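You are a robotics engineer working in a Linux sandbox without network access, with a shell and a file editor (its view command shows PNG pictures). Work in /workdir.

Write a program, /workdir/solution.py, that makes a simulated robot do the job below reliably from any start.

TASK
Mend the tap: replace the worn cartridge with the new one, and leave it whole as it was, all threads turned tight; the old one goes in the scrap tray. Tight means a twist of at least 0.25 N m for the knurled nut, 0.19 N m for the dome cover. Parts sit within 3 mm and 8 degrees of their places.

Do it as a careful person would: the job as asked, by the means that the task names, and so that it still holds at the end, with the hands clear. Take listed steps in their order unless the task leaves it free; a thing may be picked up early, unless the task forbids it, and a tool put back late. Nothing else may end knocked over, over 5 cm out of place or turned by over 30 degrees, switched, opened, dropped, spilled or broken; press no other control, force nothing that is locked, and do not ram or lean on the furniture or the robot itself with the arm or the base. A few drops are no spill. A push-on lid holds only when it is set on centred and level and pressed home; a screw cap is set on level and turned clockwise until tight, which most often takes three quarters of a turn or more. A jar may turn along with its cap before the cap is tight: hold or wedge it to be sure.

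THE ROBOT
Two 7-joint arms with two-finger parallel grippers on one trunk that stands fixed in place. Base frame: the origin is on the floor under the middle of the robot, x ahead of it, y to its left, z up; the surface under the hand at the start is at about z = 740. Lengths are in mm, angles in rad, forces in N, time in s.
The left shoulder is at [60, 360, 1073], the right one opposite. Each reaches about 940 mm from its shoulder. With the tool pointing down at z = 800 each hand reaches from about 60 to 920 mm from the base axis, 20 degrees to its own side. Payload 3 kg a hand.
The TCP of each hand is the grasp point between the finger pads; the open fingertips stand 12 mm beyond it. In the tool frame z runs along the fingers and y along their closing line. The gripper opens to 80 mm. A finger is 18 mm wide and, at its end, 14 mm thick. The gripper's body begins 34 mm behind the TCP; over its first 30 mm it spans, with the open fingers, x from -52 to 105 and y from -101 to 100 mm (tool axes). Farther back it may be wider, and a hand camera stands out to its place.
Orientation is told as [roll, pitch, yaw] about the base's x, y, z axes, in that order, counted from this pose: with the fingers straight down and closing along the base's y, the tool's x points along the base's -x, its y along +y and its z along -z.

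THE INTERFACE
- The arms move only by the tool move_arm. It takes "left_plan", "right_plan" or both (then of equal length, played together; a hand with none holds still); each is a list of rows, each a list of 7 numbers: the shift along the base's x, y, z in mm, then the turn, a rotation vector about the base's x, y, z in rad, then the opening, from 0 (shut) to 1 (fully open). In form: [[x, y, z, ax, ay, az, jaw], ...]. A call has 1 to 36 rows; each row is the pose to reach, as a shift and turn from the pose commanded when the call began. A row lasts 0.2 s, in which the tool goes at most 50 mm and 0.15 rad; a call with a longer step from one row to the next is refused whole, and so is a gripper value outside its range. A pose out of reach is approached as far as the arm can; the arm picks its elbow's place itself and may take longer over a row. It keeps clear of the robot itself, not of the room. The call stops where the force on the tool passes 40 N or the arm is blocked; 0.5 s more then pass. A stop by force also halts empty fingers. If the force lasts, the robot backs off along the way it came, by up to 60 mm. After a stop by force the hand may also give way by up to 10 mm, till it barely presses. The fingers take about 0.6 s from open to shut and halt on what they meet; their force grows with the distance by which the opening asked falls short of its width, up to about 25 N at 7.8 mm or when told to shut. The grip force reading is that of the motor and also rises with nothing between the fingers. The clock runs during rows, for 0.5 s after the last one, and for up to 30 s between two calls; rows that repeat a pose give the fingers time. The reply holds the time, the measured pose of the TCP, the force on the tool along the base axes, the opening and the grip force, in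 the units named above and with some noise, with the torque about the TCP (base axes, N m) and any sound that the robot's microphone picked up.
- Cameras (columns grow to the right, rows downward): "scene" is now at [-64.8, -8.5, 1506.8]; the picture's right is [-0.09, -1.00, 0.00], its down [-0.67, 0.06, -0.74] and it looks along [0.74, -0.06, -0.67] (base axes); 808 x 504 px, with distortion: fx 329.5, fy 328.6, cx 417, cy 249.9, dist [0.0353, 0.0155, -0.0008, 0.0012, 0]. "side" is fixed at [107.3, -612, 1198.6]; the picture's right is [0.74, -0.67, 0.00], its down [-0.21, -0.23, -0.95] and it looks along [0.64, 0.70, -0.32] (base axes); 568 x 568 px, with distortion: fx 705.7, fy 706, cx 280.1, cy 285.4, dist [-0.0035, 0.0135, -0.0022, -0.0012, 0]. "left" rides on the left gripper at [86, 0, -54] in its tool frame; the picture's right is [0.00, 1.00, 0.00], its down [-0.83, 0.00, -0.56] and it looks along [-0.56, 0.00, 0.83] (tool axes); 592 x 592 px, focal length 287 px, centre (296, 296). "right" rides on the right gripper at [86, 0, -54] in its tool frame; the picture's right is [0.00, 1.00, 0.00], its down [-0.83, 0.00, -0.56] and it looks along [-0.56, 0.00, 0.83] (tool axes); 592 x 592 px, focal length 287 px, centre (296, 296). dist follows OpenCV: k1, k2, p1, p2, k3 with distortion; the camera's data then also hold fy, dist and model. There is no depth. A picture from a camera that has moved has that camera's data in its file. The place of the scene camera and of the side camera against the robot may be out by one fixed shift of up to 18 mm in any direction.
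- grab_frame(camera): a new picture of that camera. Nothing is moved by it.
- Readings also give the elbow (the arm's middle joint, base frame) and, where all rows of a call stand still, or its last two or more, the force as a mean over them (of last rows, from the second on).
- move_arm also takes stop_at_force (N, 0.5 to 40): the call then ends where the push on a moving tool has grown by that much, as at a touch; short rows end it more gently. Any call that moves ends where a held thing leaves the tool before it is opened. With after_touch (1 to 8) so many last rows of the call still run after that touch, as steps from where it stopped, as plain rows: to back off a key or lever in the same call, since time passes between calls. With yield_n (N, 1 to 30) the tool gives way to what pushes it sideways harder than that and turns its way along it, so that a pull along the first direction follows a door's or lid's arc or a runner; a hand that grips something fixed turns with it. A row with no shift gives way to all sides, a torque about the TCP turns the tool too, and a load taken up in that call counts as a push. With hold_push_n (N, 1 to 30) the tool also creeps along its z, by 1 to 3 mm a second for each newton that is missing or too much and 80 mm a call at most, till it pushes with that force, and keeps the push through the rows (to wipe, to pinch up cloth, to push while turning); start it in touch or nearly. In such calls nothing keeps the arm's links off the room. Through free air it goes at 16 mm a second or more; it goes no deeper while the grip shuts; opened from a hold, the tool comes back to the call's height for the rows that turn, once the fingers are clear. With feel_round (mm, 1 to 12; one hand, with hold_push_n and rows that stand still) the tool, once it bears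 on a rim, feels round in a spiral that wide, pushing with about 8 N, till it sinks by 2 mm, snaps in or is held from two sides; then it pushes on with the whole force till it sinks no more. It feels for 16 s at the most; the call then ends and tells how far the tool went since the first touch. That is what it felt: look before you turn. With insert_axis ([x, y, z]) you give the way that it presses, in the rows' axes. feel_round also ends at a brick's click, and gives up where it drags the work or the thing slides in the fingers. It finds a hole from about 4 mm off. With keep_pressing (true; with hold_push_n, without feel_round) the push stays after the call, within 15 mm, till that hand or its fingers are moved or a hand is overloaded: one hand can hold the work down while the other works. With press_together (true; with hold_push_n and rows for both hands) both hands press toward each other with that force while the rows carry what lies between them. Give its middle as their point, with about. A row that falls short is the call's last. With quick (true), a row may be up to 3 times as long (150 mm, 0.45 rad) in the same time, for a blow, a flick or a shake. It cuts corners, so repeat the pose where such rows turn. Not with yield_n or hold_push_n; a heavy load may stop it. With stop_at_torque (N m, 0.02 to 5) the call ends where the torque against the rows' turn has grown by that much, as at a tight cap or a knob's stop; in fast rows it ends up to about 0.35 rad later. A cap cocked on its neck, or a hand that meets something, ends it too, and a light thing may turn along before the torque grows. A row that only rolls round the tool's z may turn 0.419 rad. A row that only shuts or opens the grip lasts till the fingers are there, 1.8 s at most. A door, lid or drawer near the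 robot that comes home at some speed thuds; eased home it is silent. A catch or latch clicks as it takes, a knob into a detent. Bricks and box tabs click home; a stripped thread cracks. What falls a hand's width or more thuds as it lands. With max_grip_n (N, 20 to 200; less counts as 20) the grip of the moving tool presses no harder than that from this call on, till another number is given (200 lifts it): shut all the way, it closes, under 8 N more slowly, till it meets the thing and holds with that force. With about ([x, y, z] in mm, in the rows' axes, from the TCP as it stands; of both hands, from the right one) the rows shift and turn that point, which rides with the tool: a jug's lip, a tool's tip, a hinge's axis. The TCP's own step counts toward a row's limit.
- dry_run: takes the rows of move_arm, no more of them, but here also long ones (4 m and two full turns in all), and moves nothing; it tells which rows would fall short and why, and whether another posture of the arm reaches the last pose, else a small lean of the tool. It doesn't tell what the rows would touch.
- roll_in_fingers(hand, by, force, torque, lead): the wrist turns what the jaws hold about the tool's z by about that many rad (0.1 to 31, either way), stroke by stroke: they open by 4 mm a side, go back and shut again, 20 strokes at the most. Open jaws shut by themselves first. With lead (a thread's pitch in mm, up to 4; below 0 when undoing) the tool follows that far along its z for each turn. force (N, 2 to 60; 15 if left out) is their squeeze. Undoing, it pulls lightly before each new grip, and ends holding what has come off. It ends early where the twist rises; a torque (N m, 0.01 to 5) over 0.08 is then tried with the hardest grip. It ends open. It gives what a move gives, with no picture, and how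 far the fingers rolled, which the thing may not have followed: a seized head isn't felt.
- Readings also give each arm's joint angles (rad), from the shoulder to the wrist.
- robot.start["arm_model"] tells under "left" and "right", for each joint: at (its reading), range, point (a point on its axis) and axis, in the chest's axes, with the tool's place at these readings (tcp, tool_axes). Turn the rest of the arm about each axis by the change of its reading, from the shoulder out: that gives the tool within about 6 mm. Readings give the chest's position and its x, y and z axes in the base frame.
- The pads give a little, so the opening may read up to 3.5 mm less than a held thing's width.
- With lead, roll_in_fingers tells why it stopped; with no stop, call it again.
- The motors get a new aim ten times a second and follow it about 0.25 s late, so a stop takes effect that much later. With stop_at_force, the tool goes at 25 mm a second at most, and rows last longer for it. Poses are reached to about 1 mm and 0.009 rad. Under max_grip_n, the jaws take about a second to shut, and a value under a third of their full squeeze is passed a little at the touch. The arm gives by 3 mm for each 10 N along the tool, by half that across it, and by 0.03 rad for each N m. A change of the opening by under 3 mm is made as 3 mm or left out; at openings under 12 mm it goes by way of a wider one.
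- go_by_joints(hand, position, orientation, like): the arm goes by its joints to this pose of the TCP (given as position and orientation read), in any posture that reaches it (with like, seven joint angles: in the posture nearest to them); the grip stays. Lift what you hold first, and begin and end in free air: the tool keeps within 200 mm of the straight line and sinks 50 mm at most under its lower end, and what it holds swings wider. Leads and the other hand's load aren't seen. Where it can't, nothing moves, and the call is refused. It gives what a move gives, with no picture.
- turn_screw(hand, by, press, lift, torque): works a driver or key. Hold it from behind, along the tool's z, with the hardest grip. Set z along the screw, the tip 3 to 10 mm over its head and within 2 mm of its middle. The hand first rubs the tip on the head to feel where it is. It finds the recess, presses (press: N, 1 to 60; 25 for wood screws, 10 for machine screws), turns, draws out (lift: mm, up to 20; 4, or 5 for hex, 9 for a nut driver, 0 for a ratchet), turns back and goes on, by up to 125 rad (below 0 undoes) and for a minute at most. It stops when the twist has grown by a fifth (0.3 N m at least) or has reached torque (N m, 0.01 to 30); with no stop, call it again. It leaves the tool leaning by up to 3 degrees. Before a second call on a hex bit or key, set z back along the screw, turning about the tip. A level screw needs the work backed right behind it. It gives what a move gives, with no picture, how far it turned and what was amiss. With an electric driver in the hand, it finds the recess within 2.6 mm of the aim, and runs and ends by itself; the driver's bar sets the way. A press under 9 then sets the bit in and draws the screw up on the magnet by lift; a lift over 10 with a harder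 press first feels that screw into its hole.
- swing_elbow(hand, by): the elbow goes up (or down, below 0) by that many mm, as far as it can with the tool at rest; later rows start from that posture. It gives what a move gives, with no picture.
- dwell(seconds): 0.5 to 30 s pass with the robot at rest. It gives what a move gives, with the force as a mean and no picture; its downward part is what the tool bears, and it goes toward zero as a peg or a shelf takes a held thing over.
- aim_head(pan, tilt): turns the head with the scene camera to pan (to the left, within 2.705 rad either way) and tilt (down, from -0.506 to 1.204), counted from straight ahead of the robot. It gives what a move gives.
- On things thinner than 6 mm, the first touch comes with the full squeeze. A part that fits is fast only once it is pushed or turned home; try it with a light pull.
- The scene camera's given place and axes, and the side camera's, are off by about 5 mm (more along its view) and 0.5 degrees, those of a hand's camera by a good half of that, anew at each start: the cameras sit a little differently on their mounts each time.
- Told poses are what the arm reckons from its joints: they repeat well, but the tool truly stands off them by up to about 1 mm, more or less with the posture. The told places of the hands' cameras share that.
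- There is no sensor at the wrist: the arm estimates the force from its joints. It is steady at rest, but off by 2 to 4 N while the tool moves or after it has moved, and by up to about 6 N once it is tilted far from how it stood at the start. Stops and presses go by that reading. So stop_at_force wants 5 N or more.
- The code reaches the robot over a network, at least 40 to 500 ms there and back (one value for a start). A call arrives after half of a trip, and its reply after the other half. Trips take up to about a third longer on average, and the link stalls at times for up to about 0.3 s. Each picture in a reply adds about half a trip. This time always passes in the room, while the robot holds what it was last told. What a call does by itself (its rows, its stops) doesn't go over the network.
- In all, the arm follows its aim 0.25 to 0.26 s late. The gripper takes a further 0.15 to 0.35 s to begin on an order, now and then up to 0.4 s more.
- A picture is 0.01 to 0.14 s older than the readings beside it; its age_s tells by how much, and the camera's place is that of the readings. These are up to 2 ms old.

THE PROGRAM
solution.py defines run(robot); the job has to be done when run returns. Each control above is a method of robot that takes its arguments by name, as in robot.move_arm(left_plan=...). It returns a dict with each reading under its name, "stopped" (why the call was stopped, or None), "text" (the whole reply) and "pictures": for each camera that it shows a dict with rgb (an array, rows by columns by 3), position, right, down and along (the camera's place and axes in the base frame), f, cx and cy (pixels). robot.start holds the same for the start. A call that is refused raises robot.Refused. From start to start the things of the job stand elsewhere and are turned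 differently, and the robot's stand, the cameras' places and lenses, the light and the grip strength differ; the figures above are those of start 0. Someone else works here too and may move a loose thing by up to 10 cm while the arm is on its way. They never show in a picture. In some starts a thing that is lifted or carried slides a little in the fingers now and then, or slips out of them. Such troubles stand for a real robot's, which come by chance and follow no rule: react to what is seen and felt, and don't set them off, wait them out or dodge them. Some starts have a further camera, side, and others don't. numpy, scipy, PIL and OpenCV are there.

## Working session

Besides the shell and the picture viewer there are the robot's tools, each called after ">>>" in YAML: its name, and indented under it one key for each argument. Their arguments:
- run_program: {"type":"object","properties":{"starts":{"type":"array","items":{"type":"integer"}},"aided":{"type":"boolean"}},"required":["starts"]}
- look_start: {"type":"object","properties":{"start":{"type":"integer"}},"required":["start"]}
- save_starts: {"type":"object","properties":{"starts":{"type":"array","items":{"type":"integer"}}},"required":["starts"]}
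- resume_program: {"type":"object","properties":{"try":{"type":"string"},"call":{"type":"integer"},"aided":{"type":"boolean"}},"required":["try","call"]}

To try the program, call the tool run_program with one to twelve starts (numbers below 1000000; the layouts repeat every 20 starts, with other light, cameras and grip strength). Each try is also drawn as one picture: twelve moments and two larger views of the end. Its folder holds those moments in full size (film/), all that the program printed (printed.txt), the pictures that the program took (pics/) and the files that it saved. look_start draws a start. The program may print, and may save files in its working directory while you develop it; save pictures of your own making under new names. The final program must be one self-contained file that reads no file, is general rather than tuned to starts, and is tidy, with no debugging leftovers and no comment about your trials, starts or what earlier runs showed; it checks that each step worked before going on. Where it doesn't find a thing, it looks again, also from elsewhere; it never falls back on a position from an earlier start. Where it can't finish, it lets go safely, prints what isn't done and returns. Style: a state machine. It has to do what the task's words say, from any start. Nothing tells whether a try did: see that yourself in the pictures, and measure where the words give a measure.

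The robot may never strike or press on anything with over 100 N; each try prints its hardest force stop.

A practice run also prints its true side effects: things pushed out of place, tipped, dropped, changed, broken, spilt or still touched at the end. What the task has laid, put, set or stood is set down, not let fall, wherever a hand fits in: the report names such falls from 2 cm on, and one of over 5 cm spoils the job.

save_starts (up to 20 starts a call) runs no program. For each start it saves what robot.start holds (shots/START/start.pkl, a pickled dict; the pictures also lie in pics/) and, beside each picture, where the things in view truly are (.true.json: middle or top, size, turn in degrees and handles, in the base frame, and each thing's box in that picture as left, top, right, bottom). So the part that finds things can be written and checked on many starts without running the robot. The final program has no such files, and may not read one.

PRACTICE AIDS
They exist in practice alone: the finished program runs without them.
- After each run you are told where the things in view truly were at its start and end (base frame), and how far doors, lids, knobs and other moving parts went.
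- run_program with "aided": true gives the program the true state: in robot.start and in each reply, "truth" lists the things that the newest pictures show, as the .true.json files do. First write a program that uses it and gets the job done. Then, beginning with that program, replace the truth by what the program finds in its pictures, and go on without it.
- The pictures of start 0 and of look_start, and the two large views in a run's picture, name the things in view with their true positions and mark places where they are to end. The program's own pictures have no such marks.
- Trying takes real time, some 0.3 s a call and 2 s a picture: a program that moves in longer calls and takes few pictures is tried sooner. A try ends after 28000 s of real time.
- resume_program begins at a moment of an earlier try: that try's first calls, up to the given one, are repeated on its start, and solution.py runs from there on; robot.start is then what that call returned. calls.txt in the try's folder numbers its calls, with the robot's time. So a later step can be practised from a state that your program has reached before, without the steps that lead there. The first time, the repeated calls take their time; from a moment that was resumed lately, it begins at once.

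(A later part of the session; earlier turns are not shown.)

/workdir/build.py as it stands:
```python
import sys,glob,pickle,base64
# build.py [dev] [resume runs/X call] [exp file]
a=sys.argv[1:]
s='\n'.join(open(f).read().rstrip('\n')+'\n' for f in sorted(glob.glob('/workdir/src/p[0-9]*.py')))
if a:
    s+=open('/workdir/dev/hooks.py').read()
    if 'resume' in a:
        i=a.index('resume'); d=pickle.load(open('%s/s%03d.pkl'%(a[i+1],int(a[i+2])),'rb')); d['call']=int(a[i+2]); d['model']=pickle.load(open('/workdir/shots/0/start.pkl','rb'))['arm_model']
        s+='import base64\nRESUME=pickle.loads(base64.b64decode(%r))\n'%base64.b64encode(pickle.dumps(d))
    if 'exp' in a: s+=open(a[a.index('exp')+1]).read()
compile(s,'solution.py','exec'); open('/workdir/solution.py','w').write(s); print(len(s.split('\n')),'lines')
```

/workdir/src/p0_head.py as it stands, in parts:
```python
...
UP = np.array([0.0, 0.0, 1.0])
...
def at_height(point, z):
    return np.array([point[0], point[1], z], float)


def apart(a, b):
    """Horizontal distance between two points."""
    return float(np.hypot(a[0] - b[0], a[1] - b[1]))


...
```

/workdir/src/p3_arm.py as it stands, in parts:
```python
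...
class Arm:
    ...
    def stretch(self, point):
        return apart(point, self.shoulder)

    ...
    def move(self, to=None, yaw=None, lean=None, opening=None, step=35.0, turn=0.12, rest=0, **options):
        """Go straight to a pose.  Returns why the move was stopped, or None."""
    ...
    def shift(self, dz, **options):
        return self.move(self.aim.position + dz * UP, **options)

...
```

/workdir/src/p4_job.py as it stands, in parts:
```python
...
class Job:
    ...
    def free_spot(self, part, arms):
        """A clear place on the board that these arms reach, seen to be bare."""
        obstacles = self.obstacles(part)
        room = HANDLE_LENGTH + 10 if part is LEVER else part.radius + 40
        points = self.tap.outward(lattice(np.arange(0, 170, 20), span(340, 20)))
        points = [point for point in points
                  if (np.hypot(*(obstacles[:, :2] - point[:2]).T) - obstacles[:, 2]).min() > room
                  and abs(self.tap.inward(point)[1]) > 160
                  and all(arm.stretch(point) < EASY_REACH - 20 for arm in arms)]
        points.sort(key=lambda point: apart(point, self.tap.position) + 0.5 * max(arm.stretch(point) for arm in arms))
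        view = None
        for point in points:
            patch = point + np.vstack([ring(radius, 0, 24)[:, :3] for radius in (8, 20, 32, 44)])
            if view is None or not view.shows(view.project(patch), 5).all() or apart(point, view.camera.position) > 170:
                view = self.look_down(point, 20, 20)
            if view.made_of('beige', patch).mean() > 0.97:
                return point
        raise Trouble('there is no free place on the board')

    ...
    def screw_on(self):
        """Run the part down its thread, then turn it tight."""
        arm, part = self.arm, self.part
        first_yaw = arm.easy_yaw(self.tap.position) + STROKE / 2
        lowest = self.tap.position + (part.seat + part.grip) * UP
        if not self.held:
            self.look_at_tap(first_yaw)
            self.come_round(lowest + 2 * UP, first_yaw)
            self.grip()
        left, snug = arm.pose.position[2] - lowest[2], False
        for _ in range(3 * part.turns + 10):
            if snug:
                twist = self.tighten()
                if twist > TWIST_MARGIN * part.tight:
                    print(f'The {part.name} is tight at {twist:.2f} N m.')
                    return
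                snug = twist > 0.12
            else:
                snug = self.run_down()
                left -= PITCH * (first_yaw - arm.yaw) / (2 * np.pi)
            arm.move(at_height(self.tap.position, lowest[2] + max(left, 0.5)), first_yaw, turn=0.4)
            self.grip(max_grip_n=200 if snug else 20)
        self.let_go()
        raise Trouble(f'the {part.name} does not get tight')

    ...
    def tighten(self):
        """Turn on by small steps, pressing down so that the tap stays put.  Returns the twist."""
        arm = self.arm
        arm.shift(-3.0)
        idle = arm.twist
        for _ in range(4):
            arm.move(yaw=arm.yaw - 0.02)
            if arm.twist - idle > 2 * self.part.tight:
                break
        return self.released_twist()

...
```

>>> resume_program:
  try: "015_start7"
  call: 397
  aided: true

```text
start 7: the program ran to its end; ended at 699 s after 78 calls; force stops 0; side effects: none; picture: runs/016_start7/film.png
truly, at the start (base frame, mm): new cartridge middle [504.0, 5.0, 788.0], turned 45.0 degrees; dome cover middle [640.0, 195.0, 869.0], turned -90.0 degrees; mixer lever middle [601.0, 195.0, 902.0], turned -90.0 degrees; scrap top [620.0, -135.0, 756.0], turned -90.0 degrees; old mixer tap middle [576.0, 195.0, 810.0], turned -90.0 degrees; tap kit board middle [570.0, 195.0, 746.0], turned -90.0 degrees; scrap tray middle [620.0, -135.0, 766.0], turned -90.0 degrees; tap leaflet middle [881.0, 287.0, 873.0], turned -93.0 degrees
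truly, at the end (base frame, mm): new cartridge middle [641.0, 197.0, 866.0], turned -89.0 degrees; knurled nut middle [642.0, 196.0, 865.0], turned -131.0 degrees; dome cover middle [642.0, 196.0, 869.0], turned 8.0 degrees; mixer lever middle [517.0, 361.0, 769.0], turned 67.0 degrees; worn cartridge middle [604.0, -121.0, 792.0], turned -120.0 degrees; scrap top [621.0, -135.0, 756.0], turned -90.0 degrees; old mixer tap middle [578.0, 196.0, 810.0], turned -90.0 degrees; tap kit board middle [570.0, 195.0, 746.0], turned -90.0 degrees; tap leaflet middle [881.0, 287.0, 873.0], turned -93.0 degrees; scrap tray middle [621.0, -135.0, 766.0], turned -90.0 degrees; folded work shorts middle [602.0, -436.0, 764.0], turned -89.0 degrees; grey work shorts middle [849.0, -79.0, 773.0], its own corners (two of the hem, then the upper outer ends) [[803.0, -69.0, 741.0], [812.0, -198.0, 741.0], [916.0, -197.0, 746.0], [942.0, -49.0, 742.0]], the middle of its top edge [869.0, -155.0, 741.0], 18% lying open; folded work shorts middle [584.0, -450.0, 748.0], turned -91.0 degrees
[438 658s] The dome cover is tight at 0.40 N m.
```

```bash
cd /workdir; cut -c1-250 runs/016_start7/log.txt | tail -75
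```

```text
 418  632.0 TWIST -0.01
 419  632.0    picture left
 419  632.0 PEEK run [('me cover', [642.0, 196.0, 869.0], 178.0), ('ixer tap', [578.0, 196.0, 810.0], -90.0)] None
 420  634.3    move l 6 [0.  0.  1.5] 2.40  -> [642.7, 196.7, 872.8] [0.0, -0.005, 0.147] F [0.6, 1.6, 2.2] Mz 0.01 op 67.2 0.0 
 421  636.2    move l 2 [0. 0. 0.] 0.00 {'max_grip_n': 20} -> [642.9, 196.5, 872.4] [0.002, -0.004, 0.14] F [0.5, 1.8, 1.7] Mz 0.12 op 53.8 19.2 
 422  637.2    move l 1 [ 0.   0.  -1.5] 0.00 {'max_grip_n': 20} -> [642.9, 196.5, 872.4] [0.002, -0.005, 0.14] F [-1.0, 2.5, 5.7] Mz 0.11 op 53.8 19.6 
 423  639.6    move l 8 [ 0.   0.  -0.6] -2.40 {'stop_at_torque': 0.35} -> [641.1, 195.4, 872.1] [0.0, -0.005, -2.258] F [-3.4, 1.8, 6.7] Mz 0.05 op 53.8 19.7 
 424  641.5    move l 2 [0. 0. 0.] 0.00  -> [641.1, 195.3, 872.1] [0.0, -0.005, -2.257] F [1.0, 2.5, 2.2] Mz 0.03 op 66.7 0.0 
 424  641.5 TWIST 0.02
 425  641.5    picture left
 425  641.5 PEEK run [('me cover', [642.0, 196.0, 869.0], 41.0), ('ixer tap', [578.0, 196.0, 810.0], -90.0)] None
 426  643.8    move l 6 [0.  0.  1.6] 2.40  -> [643.3, 196.8, 872.0] [-0.005, 0.0, 0.149] F [1.3, 1.6, 1.3] Mz -0.2 op 66.7 0.1 
 427  645.7    move l 2 [0. 0. 0.] 0.00 {'max_grip_n': 20} -> [642.4, 196.3, 872.0] [-0.005, 0.0, 0.142] F [0.9, 0.8, 0.9] Mz -0.04 op 53.8 19.8 
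 428  646.7    move l 1 [ 0.   0.  -1.5] 0.00 {'max_grip_n': 20} -> [642.4, 196.3, 872.0] [-0.003, -0.002, 0.142] F [-0.8, 1.4, 5.3] Mz -0.03 op 53.8 18.7 
 429  648.1    move l 8 [ 0.   0.  -0.6] -2.40 {'stop_at_torque': 0.35} -> [642.8, 195.8, 871.5] [-0.002, -0.001, -0.424] F [1.1, 0.1, 1.6] Mz -0.11 op 53.8 19.3 ['stopped in row 3 (left hand): the torque grew by the amount asked; the commanded pose 
 430  649.2    move l 2 [0. 0. 0.] -0.00  -> [642.8, 196.0, 871.5] [-0.002, -0.002, -0.419] F [0.2, 0.7, 1.8] Mz 0.02 op 66.7 0.0 
 430  649.2 TWIST -0.13
 431  649.2    picture left
 431  649.2 PEEK run [('me cover', [642.0, 196.0, 869.0], 9.0), ('ixer tap', [578.0, 196.0, 810.0], -90.0)] None
 432  650.8    move l 2 [-0.2  0.4  0.4] 0.56  -> [642.9, 196.0, 872.4] [-0.003, -0.002, 0.15] F [0.2, -0.3, 2.4] Mz -0.01 op 66.7 0.1 
 433  652.9    move l 2 [0. 0. 0.] 0.00 {'max_grip_n': 200} -> [642.8, 196.3, 872.1] [-0.004, -0.002, 0.146] F [0.4, -0.4, 2.1] Mz -0.06 op 54.2 39.5 
 434  653.8    move l 1 [ 0.  0. -3.] 0.00  -> [642.8, 196.3, 872.1] [-0.004, -0.002, 0.146] F [-1.9, 0.5, 8.0] Mz -0.05 op 54.2 38.5 
 435  654.7    move l 1 [0. 0. 0.] -0.02  -> [642.9, 196.3, 872.1] [-0.004, -0.002, 0.136] F [-1.9, 0.4, 8.2] Mz 0.22 op 54.2 38.7 
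 436  655.7    move l 1 [0. 0. 0.] -0.02  -> [643.2, 196.6, 872.2] [-0.005, -0.004, 0.12] F [-0.9, -0.4, 7.4] Mz 0.37 op 54.2 39.0 
 437  657.6    move l 2 [0. 0. 0.] 0.00  -> [643.2, 196.6, 872.2] [-0.005, -0.004, 0.12] F [1.1, -0.8, 1.5] Mz -0.03 op 67.2 0.0 
 437  657.6 TWIST 0.40
 438  657.6    picture left
 438  657.6 PEEK tight [('me cover', [642.0, 196.0, 869.0], 8.0), ('ixer tap', [578.0, 196.0, 810.0], -90.0)] None
 438  657.6 PRINT The dome cover is tight at 0.40 N m.
 439  658.9    move l 1 [0. 0. 3.] 0.10  -> [642.1, 196.7, 872.1] [-0.005, -0.004, 0.206] F [0.4, 1.0, 1.0] Mz -0.08 op 67.2 0.1 
 440  661.0    move l 2 [0. 0. 0.] 0.00 {'max_grip_n': 200} -> [642.1, 196.5, 872.2] [-0.005, -0.003, 0.204] F [0.5, 0.8, 1.1] Mz -0.12 op 54.2 39.3 
 441  662.0    move l 1 [0. 0. 0.] 0.00  -> [642.1, 196.5, 872.2] [-0.005, -0.003, 0.204] F [0.4, 0.9, 1.1] Mz -0.12 op 54.2 39.3 
 442  663.0    move l 1 [0. 0. 0.] -0.02  -> [642.1, 196.5, 872.2] [-0.005, -0.001, 0.203] F [0.2, 0.3, 1.1] Mz 0.43 op 54.2 39.0 
 443  663.9    move l 1 [0. 0. 0.] -0.02  -> [642.2, 196.6, 872.2] [-0.005, -0.001, 0.185] F [1.4, 0.6, 1.4] Mz 0.5 op 54.2 39.2 
 444  664.9    move l 1 [0. 0. 0.] -0.02  -> [642.2, 196.6, 872.2] [-0.004, -0.002, 0.161] F [1.6, 1.1, 1.1] Mz 0.62 op 54.2 38.8 
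 445  665.8    move l 1 [0. 0. 0.] -0.02  -> [642.3, 196.6, 872.2] [-0.004, -0.002, 0.141] F [1.2, 1.1, 1.2] Mz 0.31 op 54.2 38.6 
 446  667.3    move l 2 [0. 0. 0.] 0.00  -> [642.3, 196.6, 872.1] [-0.003, -0.002, 0.124] F [1.5, 1.9, 0.8] Mz -0.17 op 67.2 0.1 
 446  667.3 TWIST 0.48
 447  667.3    picture left
 447  667.3 PEEK push 0 [('me cover', [642.0, 196.0, 869.0], 8.0), ('ixer tap', [578.0, 196.0, 810.0], -90.0)] None
 448  668.6    move l 1 [0. 0. 0.] 0.10  -> [642.3, 196.6, 872.1] [-0.003, -0.002, 0.222] F [0.2, -0.1, 1.7] Mz -0.06 op 67.2 0.0 
 449  670.7    move l 2 [0. 0. 0.] 0.00 {'max_grip_n': 200} -> [642.3, 196.6, 872.2] [-0.003, -0.002, 0.22] F [0.2, -0.2, 1.4] Mz -0.06 op 54.1 38.7 
 450  671.6    move l 1 [0. 0. 0.] 0.00  -> [642.3, 196.6, 872.2] [-0.003, -0.002, 0.22] F [0.2, -0.1, 1.5] Mz -0.06 op 54.1 38.5 
 451  672.6    move l 1 [0. 0. 0.] -0.02  -> [642.3, 196.6, 872.2] [-0.003, -0.002, 0.218] F [0.0, -0.4, 1.4] Mz 0.4 op 54.1 38.9 
 452  673.5    move l 1 [0. 0. 0.] -0.02  -> [642.4, 196.6, 872.2] [-0.004, -0.002, 0.204] F [0.8, -0.9, 1.7] Mz 0.6 op 54.2 39.6 
 453  674.5    move l 1 [0. 0. 0.] -0.02  -> [642.5, 196.6, 872.2] [-0.004, 0.0, 0.181] F [0.3, -0.1, 1.7] Mz 0.61 op 54.2 39.1 
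 454  675.4    move l 1 [0. 0. 0.] -0.02  -> [642.5, 196.6, 872.2] [-0.004, 0.0, 0.162] F [-0.6, -0.6, 2.2] Mz 0.61 op 54.2 39.2 
 455  677.0    move l 2 [0. 0. 0.] 0.00  -> [642.5, 196.6, 872.2] [-0.003, 0.0, 0.145] F [0.4, -0.5, 1.8] Mz -0.03 op 67.2 0.2 
 455  677.0 TWIST 0.64
 456  677.0    picture left
 456  677.0 PEEK push 0 [('me cover', [642.0, 196.0, 869.0], 8.0), ('ixer tap', [578.0, 196.0, 810.0], -90.0)] None
 457  678.2    move l 1 [0. 0. 0.] 0.10  -> [642.5, 196.7, 872.2] [-0.003, 0.0, 0.244] F [-0.2, 1.0, 2.9] Mz -0.03 op 67.2 0.1 
 458  680.3    move l 2 [0. 0. 0.] 0.00 {'max_grip_n': 200} -> [642.5, 196.7, 872.2] [-0.003, 0.0, 0.243] F [-0.1, 0.9, 3.2] Mz -0.03 op 54.1 38.3 
 459  681.2    move l 1 [ 0.  0. -3.] 0.00  -> [642.6, 196.6, 872.2] [-0.005, 0.0, 0.244] F [-2.4, 1.6, 9.0] Mz -0.02 op 54.1 39.1 
 460  682.1    move l 1 [0. 0. 0.] -0.02  -> [642.6, 196.7, 872.3] [-0.007, 0.0, 0.243] F [-2.6, 1.2, 8.9] Mz 0.45 op 54.1 38.9 
 461  683.1    move l 1 [0. 0. 0.] -0.02  -> [643.0, 196.5, 872.2] [-0.005, -0.002, 0.225] F [-2.1, 1.1, 8.6] Mz 0.54 op 54.1 38.6 
 462  684.0    move l 1 [0. 0. 0.] -0.02  -> [643.4, 196.6, 872.2] [-0.007, -0.004, 0.207] F [-1.2, 0.7, 9.1] Mz 0.34 op 54.1 39.4 
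 463  685.0    move l 1 [0. 0. 0.] -0.02  -> [643.1, 196.5, 871.9] [0.0, -0.007, 0.183] F [0.5, 0.5, 8.1] Mz 0.51 op 54.2 39.1 
 464  686.9    move l 2 [0. 0. 0.] 0.00  -> [643.1, 196.5, 871.9] [0.0, -0.007, 0.183] F [0.6, 0.9, 3.1] Mz -0.08 op 67.2 0.1 
 464  686.9 TWIST 0.59
 465  686.9    picture left
 465  686.9 PEEK push 3 [('me cover', [642.0, 196.0, 869.0], 8.0), ('ixer tap', [578.0, 196.0, 810.0], -90.0)] None
 466  688.2    move l 1 [0. 0. 3.] 0.10  -> [643.1, 196.4, 872.1] [0.0, -0.002, 0.263] F [1.0, 0.5, 1.6] Mz -0.03 op 67.2 0.1 
 467  690.3    move l 2 [0. 0. 0.] 0.00 {'max_grip_n': 200} -> [643.1, 196.5, 872.1] [0.0, -0.002, 0.261] F [0.8, 0.5, 1.2] Mz 0.0 op 53.9 38.7 
 468  691.3    move l 1 [ 0.  0. -3.] 0.00  -> [643.1, 196.5, 872.1] [0.0, -0.002, 0.261] F [-1.6, 1.0, 7.5] Mz 0.01 op 53.9 38.9 
 469  692.2    move l 1 [0. 0. 0.] -0.02  -> [643.1, 196.5, 872.1] [0.0, -0.002, 0.26] F [-1.7, 0.4, 7.2] Mz 0.42 op 53.9 38.7 
 470  693.2    move l 1 [0. 0. 0.] -0.02  -> [643.3, 196.6, 872.1] [-0.001, -0.002, 0.25] F [-1.3, 0.1, 6.9] Mz 0.85 op 53.9 39.2 
 471  694.1    move l 1 [0. 0. 0.] -0.02  -> [643.2, 196.5, 871.9] [-0.002, -0.005, 0.229] F [0.9, 0.5, 5.9] Mz 0.67 op 54.1 38.8 
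 472  695.1    move l 1 [0. 0. 0.] -0.02  -> [643.1, 196.5, 871.8] [-0.001, -0.007, 0.204] F [1.1, 1.4, 6.1] Mz 0.54 op 54.2 39.1 
 473  697.1    move l 2 [0. 0. 0.] 0.00  -> [643.1, 196.5, 871.8] [-0.001, -0.007, 0.204] F [0.6, 2.0, 1.3] Mz -0.1 op 67.0 0.0 
 473  697.1 TWIST 0.64
 474  697.1    picture left
 474  697.1 PEEK push 3 [('me cover', [642.0, 196.0, 869.0], 8.0), ('ixer tap', [578.0, 196.0, 810.0], -90.0)] None
 475  699.0    move l 4 [ 0.   0.  83.5] 0.00  -> [642.5, 196.6, 952.7] [-0.002, 0.0, 0.185] F [-1.0, 0.3, 1.4] Mz -0.25 op 67.0 0.0 
 475  699.0 END cpu 0
```

```bash
cd /workdir && python - <<'EOF'
p='src/p4_job.py'; s=open(p).read()
s=s.replace('''            arm.move(at_height(self.tap.position, lowest[2] + max(left, 0.5)), first_yaw, turn=0.4)
''','''            arm.move(lowest + max(left, 0.5) * UP, arm.yaw if snug else first_yaw, turn=0.4)
''')
s=s.replace("        arm.shift(-3.0)\n        idle","        arm.shift(-2.0)\n        idle")
s=s.replace('''        points.sort(key=lambda point: apart(point, self.tap.position) + 0.5 * max(arm.stretch(point) for arm in arms))
''','''        busy = self.tray.position if self.tray else self.tap.position
        points.sort(key=lambda point: apart(point, self.tap.position) - 0.3 * apart(point, busy)
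                    + 0.5 * max(arm.stretch(point) for arm in arms))
''')
open(p,'w').write(s)
EOF
python build.py dev
```

```text
1520 lines
```

>>> run_program:
  starts: [0,1,2,3,4,5,6,8,9,10,15,19]
  aided: true

```text
start 0: the program ran to its end; ended at 1008 s after 674 calls; force stops 0; side effects: none; picture: runs/017_start0/film.png
truly, at the start (base frame, mm): new cartridge middle [652.0, -59.0, 788.0], turned 171.0 degrees; dome cover middle [690.0, 95.0, 869.0], turned -90.0 degrees; mixer lever middle [651.0, 95.0, 902.0], turned -90.0 degrees; scrap top [670.0, -235.0, 756.0], turned -90.0 degrees; scrap tray middle [670.0, -235.0, 766.0], turned -90.0 degrees; grey work shorts middle [899.0, -179.0, 773.0], its own corners (two of the hem, then the upper outer ends) [[853.0, -169.0, 741.0], [862.0, -298.0, 741.0], [966.0, -298.0, 746.0], [992.0, -149.0, 742.0]], the middle of its top edge [919.0, -255.0, 741.0], 18% lying open; old mixer tap middle [626.0, 95.0, 810.0], turned -90.0 degrees; tap kit board middle [620.0, 95.0, 746.0], turned -90.0 degrees
truly, at the end (base frame, mm): new cartridge middle [689.0, 94.0, 866.0], turned -91.0 degrees; dome cover middle [692.0, 275.0, 764.0], turned -8.0 degrees; mixer lever middle [566.0, 261.0, 769.0], turned 67.0 degrees; worn cartridge middle [648.0, -239.0, 792.0], turned -103.0 degrees; scrap top [670.0, -235.0, 756.0], turned -90.0 degrees; scrap tray middle [670.0, -235.0, 766.0], turned -90.0 degrees; old mixer tap middle [626.0, 94.0, 810.0], turned -90.0 degrees; grey work shorts middle [899.0, -179.0, 773.0], its own corners (two of the hem, then the upper outer ends) [[853.0, -169.0, 741.0], [862.0, -298.0, 741.0], [966.0, -298.0, 746.0], [992.0, -149.0, 742.0]],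 the middle of its top edge [919.0, -255.0, 741.0], 18% lying open; tap kit board middle [620.0, 95.0, 746.0], turned -90.0 degrees; folded work shorts middle [652.0, -536.0, 764.0], turned -89.0 degrees; folded work shorts middle [634.0, -551.0, 748.0], turned -91.0 degrees
[263 483s] The new cartridge is not home; it comes off again.
[342 599s] PICK_UP: the knurled nut is not to be found
[369 632s] PICK_UP: the knurled nut is not to be found
[396 664s] PICK_UP: the knurled nut is not to be found
[424 700s] PICK_UP: the knurled nut is not to be found
[451 734s] PICK_UP: the knurled nut is not to be found
[478 766s] PICK_UP: the knurled nut is not to be found
[505 798s] PICK_UP: the knurled nut is not to be found
[534 832s] PICK_UP: the knurled nut is not to be found
[562 866s] PICK_UP: the knurled nut is not to be found
[590 900s] PICK_UP: the knurled nut is not to be found
[618 935s] PICK_UP: the knurled nut is not to be found
[647 972s] PICK_UP: the knurled nut is not to be found
[674 1007s] PICK_UP: the knurled nut is not to be found
[674 1007s] Not done: the knurled nut is not fast in its place; the dome cover is not fast in its place; the lever is not fast in its place.

start 1: the program ran to its end; ended at 808 s after 624 calls; force stops 0; side effects: none; picture: runs/017_start1/film.png
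truly, at the start (base frame, mm): new cartridge middle [721.0, -97.0, 788.0], turned -50.0 degrees; dome cover middle [690.0, 45.0, 869.0], turned -90.0 degrees; mixer lever middle [651.0, 45.0, 902.0], turned -90.0 degrees; scrap top [670.0, -285.0, 756.0], turned -90.0 degrees; scrap tray middle [670.0, -285.0, 766.0], turned -90.0 degrees; old mixer tap middle [626.0, 45.0, 810.0], turned -90.0 degrees; grey work shorts middle [899.0, -229.0, 773.0], its own corners (two of the hem, then the upper outer ends) [[853.0, -219.0, 741.0], [862.0, -348.0, 741.0], [966.0, -348.0, 746.0], [992.0, -199.0, 742.0]], the middle of its top edge [919.0, -305.0, 741.0], 18% lying open
truly, at the end (base frame, mm): new cartridge middle [690.0, 44.0, 866.0], turned -90.0 degrees; knurled nut middle [574.0, 305.0, 759.0], turned -90.0 degrees; dome cover middle [673.0, 225.0, 764.0], turned -5.0 degrees; mixer lever middle [564.0, 204.0, 769.0], turned 56.0 degrees; worn cartridge middle [646.0, -288.0, 792.0], turned -100.0 degrees; scrap top [670.0, -285.0, 756.0], turned -90.0 degrees; scrap tray middle [670.0, -285.0, 766.0], turned -90.0 degrees; grey work shorts middle [899.0, -229.0, 773.0], its own corners (two of the hem, then the upper outer ends) [[853.0, -219.0, 741.0], [862.0, -348.0, 741.0], [966.0, -348.0, 746.0], [992.0, -199.0, 742.0]], the middle of its top edge [919.0, -305.0, 741.0], 18% lying open; folded work shorts middle [652.0, -586.0, 764.0], turned -89.0 degrees; folded work shorts middle [634.0, -601.0, 748.0], turned -91.0 degrees; old mixer tap middle [627.0, 44.0, 810.0], turned -90.0 degrees; tap kit board middle [620.0, 45.0, 746.0], turned -90.0 degrees
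[283 418s] PICK_UP: the knurled nut is not to be found
[310 450s] PICK_UP: the knurled nut is not to be found
[340 482s] PICK_UP: the knurled nut is not to be found
[369 514s] PICK_UP: the knurled nut is not to be found
[396 542s] PICK_UP: the knurled nut is not to be found
[423 573s] PICK_UP: the knurled nut is not to be found
[451 605s] PICK_UP: the knurled nut is not to be found
[481 638s] PICK_UP: the knurled nut is not to be found
[508 670s] PICK_UP: the knurled nut is not to be found
[534 703s] PICK_UP: the knurled nut is not to be found
[566 739s] PICK_UP: the knurled nut is not to be found
[596 775s] PICK_UP: the knurled nut is not to be found
[624 808s] PICK_UP: the knurled nut is not to be found
[624 808s] Not done: the knurled nut is not fast in its place; the dome cover is not fast in its place; the lever is not fast in its place.

start 2: the program ran to its end; ended at 581 s after 425 calls; force stops 1, the hardest at 40 N; side effects: none; picture: runs/017_start2/film.png
truly, at the start (base frame, mm): new cartridge middle [510.0, -59.0, 788.0], turned 30.0 degrees; dome cover middle [640.0, 145.0, 869.0], turned -90.0 degrees; mixer lever middle [601.0, 145.0, 902.0], turned -90.0 degrees; scrap top [620.0, -185.0, 756.0], turned -90.0 degrees; scrap tray middle [620.0, -185.0, 766.0], turned -90.0 degrees; grey work shorts middle [849.0, -129.0, 773.0], its own corners (two of the hem, then the upper outer ends) [[803.0, -119.0, 741.0], [812.0, -248.0, 741.0], [916.0, -247.0, 746.0], [942.0, -99.0, 742.0]], the middle of its top edge [869.0, -205.0, 741.0], 18% lying open; old mixer tap middle [576.0, 145.0, 810.0], turned -90.0 degrees; folded work shorts middle [602.0, -486.0, 764.0], turned -89.0 degrees; tap kit board middle [570.0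, 145.0, 746.0], turned -90.0 degrees
truly, at the end (base frame, mm): new cartridge middle [641.0, 144.0, 866.0], turned -92.0 degrees; dome cover middle [642.0, 144.0, 869.0], turned 16.0 degrees; mixer lever middle [603.0, 145.0, 902.0], turned -92.0 degrees; worn cartridge middle [604.0, -171.0, 792.0], turned -115.0 degrees; scrap top [620.0, -185.0, 756.0], turned -90.0 degrees; folded work shorts middle [602.0, -486.0, 764.0], turned -89.0 degrees; folded work shorts middle [584.0, -500.0, 748.0], turned -91.0 degrees
[321 437s] The knurled nut is tight at 0.52 N m.
[383 525s] The dome cover is tight at 0.34 N m.
[425 581s] The tap is mended.

start 3: the program ran to its end; ended at 609 s after 420 calls; force stops 0; side effects: none; picture: runs/017_start3/film.png
truly, at the start (base frame, mm): new cartridge middle [652.0, -70.0, 788.0], turned 70.0 degrees; dome cover middle [640.0, 95.0, 869.0], turned -90.0 degrees; mixer lever middle [601.0, 95.0, 902.0], turned -90.0 degrees; scrap top [523.0, -198.0, 756.0], turned 173.0 degrees; scrap tray middle [523.0, -198.0, 766.0], turned 173.0 degrees; old mixer tap middle [576.0, 95.0, 810.0], turned -90.0 degrees; tap kit board middle [570.0, 95.0, 746.0], turned -90.0 degrees; tap leaflet middle [848.0, 248.0, 873.0], turned -89.0 degrees; grey work shorts middle [849.0, -179.0, 773.0], its own corners (two of the hem, then the upper outer ends) [[803.0, -169.0, 741.0], [812.0, -298.0, 741.0], [916.0, -298.0, 746.0], [942.0, -149.0, 742.0]], the middle of its top edge [869.0, -255.0, 741.0], 18% lying open; folded work shorts middle [602.0, -536.0, 764.0], turned -89.0 degrees
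truly, at the end (base frame, mm): new cartridge middle [641.0, 94.0, 866.0], turned -90.0 degrees; dome cover middle [642.0, 94.0, 869.0], turned 17.0 degrees; mixer lever middle [603.0, 93.0, 902.0], turned -90.0 degrees; worn cartridge middle [507.0, -182.0, 792.0], turned -109.0 degrees; scrap top [523.0, -199.0, 756.0], turned 173.0 degrees; folded work shorts middle [602.0, -536.0, 764.0], turned -89.0 degrees; folded work shorts middle [584.0, -551.0, 748.0], turned -91.0 degrees
[310 453s] The knurled nut is tight at 0.63 N m.
[375 551s] The dome cover is tight at 0.33 N m.
[420 609s] The tap is mended.

start 4: the program ran to its end; ended at 614 s after 444 calls; force stops 0; side effects: none; picture: runs/017_start4/film.png
truly, at the start (base frame, mm): new cartridge middle [604.0, -46.0, 788.0], turned 177.0 degrees; dome cover middle [590.0, 95.0, 869.0], turned -90.0 degrees; mixer lever middle [551.0, 95.0, 902.0], turned -90.0 degrees; scrap top [570.0, -235.0, 756.0], turned -90.0 degrees; old mixer tap middle [526.0, 95.0, 810.0], turned -90.0 degrees; tap kit board middle [520.0, 95.0, 746.0], turned -90.0 degrees; scrap tray middle [570.0, -235.0, 766.0], turned -90.0 degrees; tap leaflet middle [800.0, 214.0, 873.0], turned -90.0 degrees
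truly, at the end (base frame, mm): new cartridge middle [587.0, 98.0, 866.0], turned -89.0 degrees; dome cover middle [589.0, 98.0, 869.0], turned 15.0 degrees; mixer lever middle [550.0, 96.0, 902.0], turned -88.0 degrees; worn cartridge middle [547.0, -239.0, 792.0], turned -96.0 degrees; scrap top [570.0, -235.0, 756.0], turned -90.0 degrees; folded work shorts middle [552.0, -536.0, 764.0], turned -89.0 degrees; folded work shorts middle [534.0, -551.0, 748.0], turned -91.0 degrees
[332 463s] The knurled nut is tight at 0.55 N m.
[395 554s] The dome cover is tight at 0.46 N m.
[444 614s] The tap is mended.

start 5: the program ran to its end; ended at 902 s after 676 calls; force stops 0; side effects: none; picture: runs/017_start5/film.png
truly, at the start (base frame, mm): new cartridge middle [565.0, -155.0, 788.0], turned 151.0 degrees; dome cover middle [690.0, 95.0, 869.0], turned -90.0 degrees; mixer lever middle [651.0, 95.0, 902.0], turned -90.0 degrees; scrap top [670.0, -235.0, 756.0], turned -90.0 degrees; old mixer tap middle [626.0, 95.0, 810.0], turned -90.0 degrees; tap kit board middle [620.0, 95.0, 746.0], turned -90.0 degrees; scrap tray middle [670.0, -235.0, 766.0], turned -90.0 degrees
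truly, at the end (base frame, mm): new cartridge middle [689.0, 95.0, 866.0], turned -93.0 degrees; knurled nut middle [611.0, 334.0, 759.0], turned -90.0 degrees; dome cover middle [689.0, 275.0, 764.0], turned -7.0 degrees; mixer lever middle [567.0, 260.0, 769.0], turned 67.0 degrees; worn cartridge middle [646.0, -240.0, 792.0], turned -66.0 degrees; scrap top [670.0, -235.0, 756.0], turned -90.0 degrees; old mixer tap middle [625.0, 94.0, 810.0], turned -90.0 degrees; tap kit board middle [620.0, 95.0, 746.0], turned -90.0 degrees; tap leaflet middle [904.0, 223.0, 873.0], turned -87.0 degrees; grey work shorts middle [899.0, -179.0, 773.0], its own corners (two of the hem, then the upper outer ends) [[853.0, -169.0, 741.0], [862.0, -298.0, 741.0], [966.0, -297.0, 746.0], [992.0, -149.0, 742.0]], the middle of its top edge [919.0, -255.0, 741.0], 18% lying open; scrap tray middle [670.0, -235.0, 766.0], turned -90.0 degrees; folded work shorts middle [652.0, -536.0, 764.0], turned -89.0 degrees; folded work shorts middle [634.0, -550.0, 748.0], turned -91.0 degrees
[222 315s] PUT_DOWN: the right hand did not get where it should
[223 316s] RECOVER: the right hand did not get where it should
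[296 406s] The new cartridge is not home; it comes off again.
[349 470s] The new cartridge is not home; it comes off again.
[404 535s] The new cartridge is not home; it comes off again.
[456 601s] The new cartridge is not home; it comes off again.
[471 622s] PUT_DOWN: a part has slipped out of the left hand
[498 654s] The new cartridge is not home; it comes off again.
[580 804s] The new cartridge is not home; it comes off again.
[632 868s] The new cartridge is not home; it comes off again.
[643 885s] TAKE_OFF: a part has slipped out of the left hand
[647 887s] PICK_UP: there is no room for the hand at the new cartridge
[651 890s] PICK_UP: there is no room for the hand at the new cartridge
[654 891s] PICK_UP: there is no room for the hand at the new cartridge
[658 893s] PICK_UP: there is no room for the hand at the new cartridge
[661 894s] PICK_UP: there is no room for the hand at the new cartridge
[665 897s] PICK_UP: there is no room for the hand at the new cartridge
[668 898s] PICK_UP: there is no room for the hand at the new cartridge
[672 900s] PICK_UP: there is no room for the hand at the new cartridge
[676 902s] PICK_UP: there is no room for the hand at the new cartridge
[676 902s] Not done: the new cartridge is not fast in its place; the knurled nut is not fast in its place; the dome cover is not fast in its place; the lever is not fast in its place.

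start 6: the program ran to its end; ended at 614 s after 602 calls; force stops 0; side effects: none; picture: runs/017_start6/film.png
truly, at the start (base frame, mm): new cartridge middle [434.0, 36.0, 788.0], turned -102.0 degrees; dome cover middle [590.0, 245.0, 869.0], turned -90.0 degrees; mixer lever middle [551.0, 245.0, 902.0], turned -90.0 degrees; scrap top [570.0, 43.0, 756.0], turned -46.0 degrees; old mixer tap middle [526.0, 245.0, 810.0], turned -90.0 degrees; scrap tray middle [570.0, 43.0, 766.0], turned -46.0 degrees; tap kit board middle [520.0, 245.0, 746.0], turned -90.0 degrees
truly, at the end (base frame, mm): new cartridge middle [589.0, 245.0, 866.0], turned -90.0 degrees; knurled nut middle [513.0, 485.0, 759.0], turned -89.0 degrees; dome cover middle [591.0, 425.0, 764.0], turned -21.0 degrees; mixer lever middle [467.0, 410.0, 769.0], turned 67.0 degrees; worn cartridge middle [550.0, 56.0, 792.0], turned -113.0 degrees; scrap top [570.0, 43.0, 756.0], turned -46.0 degrees; scrap tray middle [570.0, 43.0, 766.0], turned -46.0 degrees; grey work shorts middle [799.0, -29.0, 773.0], its own corners (two of the hem, then the upper outer ends) [[753.0, -19.0, 741.0], [762.0, -148.0, 741.0], [866.0, -147.0, 746.0], [892.0, 1.0, 742.0]], the middle of its top edge [819.0, -105.0, 741.0], 18% lying open; folded work shorts middle [552.0, -386.0, 764.0], turned -89.0 degrees; folded work shorts middle [534.0, -400.0, 748.0], turned -91.0 degrees; old mixer tap middle [527.0, 245.0, 810.0], turned -90.0 degrees; tap kit board middle [520.0, 245.0, 746.0], turned -90.0 degrees
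[266 342s] PICK_UP: the knurled nut is not to be found
[293 362s] PICK_UP: the knurled nut is not to be found
[322 387s] PICK_UP: the knurled nut is not to be found
[349 406s] PICK_UP: the knurled nut is not to be found
[378 428s] PICK_UP: the knurled nut is not to be found
[405 447s] PICK_UP: the knurled nut is not to be found
[434 468s] PICK_UP: the knurled nut is not to be found
[465 498s] PICK_UP: the knurled nut is not to be found
[492 521s] PICK_UP: the knurled nut is not to be found
[519 544s] PICK_UP: the knurled nut is not to be found
[548 567s] PICK_UP: the knurled nut is not to be found
[575 590s] PICK_UP: the knurled nut is not to be found
[602 614s] PICK_UP: the knurled nut is not to be found
[602 614s] Not done: the knurled nut is not fast in its place; the dome cover is not fast in its place; the lever is not fast in its place.

start 8: the program ran to its end; ended at 718 s after 548 calls; force stops 0; side effects: none; picture: runs/017_start8/film.png
truly, at the start (base frame, mm): new cartridge middle [572.0, -47.0, 788.0], turned 48.0 degrees; dome cover middle [590.0, 145.0, 869.0], turned -90.0 degrees; mixer lever middle [551.0, 145.0, 902.0], turned -90.0 degrees; scrap top [570.0, -185.0, 756.0], turned -90.0 degrees; scrap tray middle [570.0, -185.0, 766.0], turned -90.0 degrees; grey work shorts middle [799.0, -129.0, 773.0], its own corners (two of the hem, then the upper outer ends) [[753.0, -119.0, 741.0], [762.0, -248.0, 741.0], [866.0, -247.0, 746.0], [892.0, -99.0, 742.0]], the middle of its top edge [819.0, -205.0, 741.0], 18% lying open; tap leaflet middle [844.0, 243.0, 873.0], turned -90.0 degrees; old mixer tap middle [526.0, 145.0, 810.0], turned -90.0 degrees
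truly, at the end (base frame, mm): new cartridge middle [591.0, 145.0, 866.0], turned -90.0 degrees; dome cover middle [592.0, 144.0, 869.0], turned 22.0 degrees; mixer lever middle [553.0, 145.0, 902.0], turned -91.0 degrees; worn cartridge middle [554.0, -171.0, 792.0], turned -114.0 degrees; scrap top [570.0, -185.0, 756.0], turned -90.0 degrees; folded work shorts middle [552.0, -486.0, 764.0], turned -89.0 degrees; folded work shorts middle [534.0, -500.0, 748.0], turned -91.0 degrees
[262 353s] PICK_UP: the knurled nut is not to be found
[287 375s] PICK_UP: the knurled nut is not to be found
[312 397s] PICK_UP: the knurled nut is not to be found
[336 420s] PICK_UP: the knurled nut is not to be found
[434 560s] The knurled nut is tight at 0.60 N m.
[505 659s] The dome cover is tight at 0.29 N m.
[548 718s] The tap is mended.

start 9: the program ran to its end; ended at 751 s after 662 calls; force stops 0; side effects: none; picture: runs/017_start9/film.png
truly, at the start (base frame, mm): new cartridge middle [688.0, -99.0, 788.0], turned -125.0 degrees; dome cover middle [690.0, 95.0, 869.0], turned -90.0 degrees; mixer lever middle [651.0, 95.0, 902.0], turned -90.0 degrees; scrap top [670.0, -235.0, 756.0], turned -90.0 degrees; scrap tray middle [670.0, -235.0, 766.0], turned -90.0 degrees; old mixer tap middle [626.0, 95.0, 810.0], turned -90.0 degrees; tap kit board middle [620.0, 95.0, 746.0], turned -90.0 degrees; grey work shorts middle [899.0, -179.0, 773.0], its own corners (two of the hem, then the upper outer ends) [[853.0, -169.0, 741.0], [862.0, -298.0, 741.0], [966.0, -298.0, 746.0], [992.0, -149.0, 742.0]], the middle of its top edge [919.0, -255.0, 741.0], 18% lying open; folded work shorts middle [652.0, -536.0, 764.0], turned -89.0 degrees
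truly, at the end (base frame, mm): new cartridge middle [688.0, 95.0, 866.0], turned -90.0 degrees; dome cover middle [691.0, 275.0, 764.0], turned -7.0 degrees; mixer lever middle [567.0, 260.0, 769.0], turned 67.0 degrees; worn cartridge middle [646.0, -240.0, 792.0], turned -91.0 degrees; scrap top [670.0, -235.0, 756.0], turned -90.0 degrees; scrap tray middle [670.0, -235.0, 766.0], turned -90.0 degrees; old mixer tap middle [626.0, 95.0, 810.0], turned -90.0 degrees; grey work shorts middle [899.0, -179.0, 773.0], its own corners (two of the hem, then the upper outer ends) [[853.0, -169.0, 741.0], [862.0, -298.0, 741.0], [966.0, -298.0, 746.0], [992.0, -149.0, 742.0]], the middle of its top edge [919.0, -255.0, 741.0], 18% lying open; tap kit board middle [620.0, 95.0, 746.0], turned -90.0 degrees; folded work shorts middle [652.0, -536.0, 764.0], turned -89.0 degrees; folded work shorts middle [634.0, -551.0, 748.0], turned -91.0 degrees
[258 383s] The new cartridge is not home; it comes off again.
[336 474s] PICK_UP: the knurled nut is not to be found
[363 497s] PICK_UP: the knurled nut is not to be found
[390 519s] PICK_UP: the knurled nut is not to be found
[417 542s] PICK_UP: the knurled nut is not to be found
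[446 566s] PICK_UP: the knurled nut is not to be found
[473 588s] PICK_UP: the knurled nut is not to be found
[500 611s] PICK_UP: the knurled nut is not to be found
[527 634s] PICK_UP: the knurled nut is not to be found
[554 657s] PICK_UP: the knurled nut is not to be found
[581 680s] PICK_UP: the knurled nut is not to be found
[608 703s] PICK_UP: the knurled nut is not to be found
[635 726s] PICK_UP: the knurled nut is not to be found
[662 751s] PICK_UP: the knurled nut is not to be found
[662 751s] Not done: the knurled nut is not fast in its place; the dome cover is not fast in its place; the lever is not fast in its place.

start 10: the program ran to its end; ended at 489 s after 358 calls; force stops 0; side effects: mt tap was pushed out of place; picture: runs/017_start10/film.png
truly, at the start (base frame, mm): new cartridge middle [528.0, 85.0, 788.0], turned -132.0 degrees; dome cover middle [640.0, 245.0, 869.0], turned -90.0 degrees; mixer lever middle [601.0, 245.0, 902.0], turned -90.0 degrees; scrap top [620.0, -85.0, 756.0], turned -90.0 degrees; scrap tray middle [620.0, -85.0, 766.0], turned -90.0 degrees; old mixer tap middle [576.0, 245.0, 810.0], turned -90.0 degrees; tap kit board middle [570.0, 245.0, 746.0], turned -90.0 degrees
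truly, at the end (base frame, mm): new cartridge middle [528.0, 85.0, 788.0], turned -132.0 degrees; dome cover middle [809.0, 245.0, 861.0], turned -87.0 degrees; mixer lever middle [773.0, 243.0, 899.0], turned -87.0 degrees; scrap top [620.0, -85.0, 756.0], turned -90.0 degrees; old mixer tap middle [739.0, 241.0, 809.0], turned -87.0 degrees; tap leaflet middle [947.0, 307.0, 873.0], turned -87.0 degrees; tap kit board middle [570.0, 245.0, 746.0], turned -90.0 degrees; grey work shorts middle [849.0, -29.0, 773.0], its own corners (two of the hem, then the upper outer ends) [[803.0, -19.0, 741.0], [812.0, -148.0, 741.0], [916.0, -147.0, 746.0], [942.0, 1.0, 742.0]], the middle of its top edge [869.0, -105.0, 741.0], 18% lying open; folded work shorts middle [602.0, -386.0, 764.0], turned -89.0 degrees; folded work shorts middle [584.0, -400.0, 748.0], turned -91.0 degrees; scrap tray middle [620.0, -85.0, 766.0], turned -90.0 degrees
[53 88s] TAKE_OFF: the lever does not come off
[79 122s] TAKE_OFF: the lever does not come off
[104 155s] TAKE_OFF: the lever does not come off
[129 188s] TAKE_OFF: the lever does not come off
[154 220s] TAKE_OFF: the lever does not come off
[179 254s] TAKE_OFF: the lever does not come off
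[205 288s] TAKE_OFF: the lever does not come off
[230 321s] TAKE_OFF: the lever does not come off
[255 355s] TAKE_OFF: the lever does not come off
[280 388s] TAKE_OFF: the lever does not come off
[307 422s] TAKE_OFF: the lever does not come off
[332 455s] TAKE_OFF: the lever does not come off
[357 488s] TAKE_OFF: the lever does not come off
[358 489s] Not done: the new cartridge is not fast in its place; the knurled nut is not fast in its place; the dome cover is not fast in its place; the lever is not fast in its place; the worn cartridge is not in the scrap tray.

start 15: the program ran to its end; ended at 321 s after 261 calls; force stops 0; side effects: none; picture: runs/017_start15/film.png
truly, at the start (base frame, mm): new cartridge middle [502.0, -138.0, 788.0], turned 141.0 degrees; dome cover middle [640.0, 45.0, 869.0], turned -90.0 degrees; mixer lever middle [601.0, 45.0, 902.0], turned -90.0 degrees; scrap top [620.0, -285.0, 756.0], turned -90.0 degrees; old mixer tap middle [576.0, 45.0, 810.0], turned -90.0 degrees; scrap tray middle [620.0, -285.0, 766.0], turned -90.0 degrees; tap kit board middle [570.0, 45.0, 746.0], turned -90.0 degrees; tap leaflet middle [895.0, 132.0, 873.0], turned -81.0 degrees
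truly, at the end (base frame, mm): new cartridge middle [502.0, -138.0, 788.0], turned 141.0 degrees; knurled nut middle [641.0, 47.0, 865.0], turned -89.0 degrees; dome cover middle [637.0, 45.0, 876.0], turned 19.0 degrees; mixer lever middle [514.0, 206.0, 769.0], turned 58.0 degrees; worn cartridge middle [639.0, 47.0, 866.0], turned -89.0 degrees; scrap top [620.0, -285.0, 756.0], turned -90.0 degrees; old mixer tap middle [576.0, 46.0, 810.0], turned -89.0 degrees; tap kit board middle [570.0, 45.0, 746.0], turned -90.0 degrees; tap leaflet middle [895.0, 132.0, 873.0], turned -81.0 degrees; scrap tray middle [620.0, -285.0, 766.0], turned -90.0 degrees; grey work shorts middle [849.0, -229.0, 773.0], its own corners (two of the hem, then the upper outer ends) [[803.0, -219.0, 741.0], [812.0, -348.0, 741.0], [916.0, -347.0, 746.0], [942.0, -199.0, 742.0]], the middle of its top edge [869.0, -305.0, 741.0], 18% lying open; folded work shorts middle [602.0, -586.0, 764.0], turned -89.0 degrees; folded work shorts middle [584.0, -600.0, 748.0], turned -91.0 degrees
[50 68s] FIND_KIT: the scrap tray is not to be found
[124 170s] TAKE_OFF: a part has slipped out of the left hand
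[137 188s] TAKE_OFF: the fingers did not close on the knurled nut
[149 200s] TAKE_OFF: the fingers did not close on the knurled nut
[161 213s] TAKE_OFF: the fingers did not close on the knurled nut
[173 226s] TAKE_OFF: the fingers did not close on the knurled nut
[185 239s] TAKE_OFF: the fingers did not close on the knurled nut
[199 255s] TAKE_OFF: the fingers did not close on the knurled nut
[211 268s] TAKE_OFF: the fingers did not close on the knurled nut
[223 281s] TAKE_OFF: the fingers did not close on the knurled nut
[235 294s] TAKE_OFF: the fingers did not close on the knurled nut
[248 307s] TAKE_OFF: the fingers did not close on the knurled nut
[260 320s] TAKE_OFF: the fingers did not close on the knurled nut
[261 321s] Not done: the new cartridge is not fast in its place; the knurled nut is not fast in its place; the dome cover is not fast in its place; the lever is not fast in its place; the worn cartridge is not in the scrap tray.

start 19: the program ran to its end; ended at 476 s after 330 calls; force stops 0; side effects: none; picture: runs/017_start19/film.png
truly, at the start (base frame, mm): new cartridge middle [552.0, -157.0, 788.0], turned 135.0 degrees; dome cover middle [690.0, 95.0, 869.0], turned -90.0 degrees; mixer lever middle [651.0, 95.0, 902.0], turned -90.0 degrees; scrap top [687.0, -138.0, 756.0], turned -161.0 degrees; scrap tray middle [687.0, -138.0, 766.0], turned -161.0 degrees; old mixer tap middle [626.0, 95.0, 810.0], turned -90.0 degrees; tap kit board middle [620.0, 95.0, 746.0], turned -90.0 degrees
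truly, at the end (base frame, mm): new cartridge middle [552.0, -157.0, 788.0], turned 135.0 degrees; knurled nut middle [689.0, 95.0, 869.0], turned -66.0 degrees; dome cover middle [691.0, 275.0, 764.0], turned -7.0 degrees; mixer lever middle [566.0, 261.0, 769.0], turned 67.0 degrees; worn cartridge middle [688.0, 95.0, 866.0], turned -90.0 degrees; scrap top [687.0, -138.0, 756.0], turned -161.0 degrees; old mixer tap middle [625.0, 95.0, 810.0], turned -90.0 degrees; tap kit board middle [620.0, 95.0, 746.0], turned -90.0 degrees; scrap tray middle [687.0, -138.0, 766.0], turned -161.0 degrees; tap leaflet middle [918.0, 197.0, 873.0], turned -90.0 degrees; grey work shorts middle [899.0, -179.0, 773.0], its own corners (two of the hem, then the upper outer ends) [[853.0, -169.0, 741.0], [862.0, -298.0, 741.0], [966.0, -298.0, 746.0], [992.0, -149.0, 742.0]], the middle of its top edge [919.0, -255.0, 741.0], 18% lying open
[182 257s] TAKE_OFF: a part has slipped out of the left hand
[196 279s] TAKE_OFF: the views of the tap do not agree
[208 297s] TAKE_OFF: the views of the tap do not agree
[221 316s] TAKE_OFF: the views of the tap do not agree
[233 334s] TAKE_OFF: the views of the tap do not agree
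[245 352s] TAKE_OFF: the views of the tap do not agree
[257 369s] TAKE_OFF: the views of the tap do not agree
[269 387s] TAKE_OFF: the views of the tap do not agree
[282 405s] TAKE_OFF: the views of the tap do not agree
[294 423s] TAKE_OFF: the views of the tap do not agree
[306 440s] TAKE_OFF: the views of the tap do not agree
[318 458s] TAKE_OFF: the views of the tap do not agree
[330 476s] TAKE_OFF: the views of the tap do not agree
[330 476s] Not done: the new cartridge is not fast in its place; the knurled nut is not fast in its place; the dome cover is not fast in its place; the lever is not fast in its place; the worn cartridge is not in the scrap tray.
```

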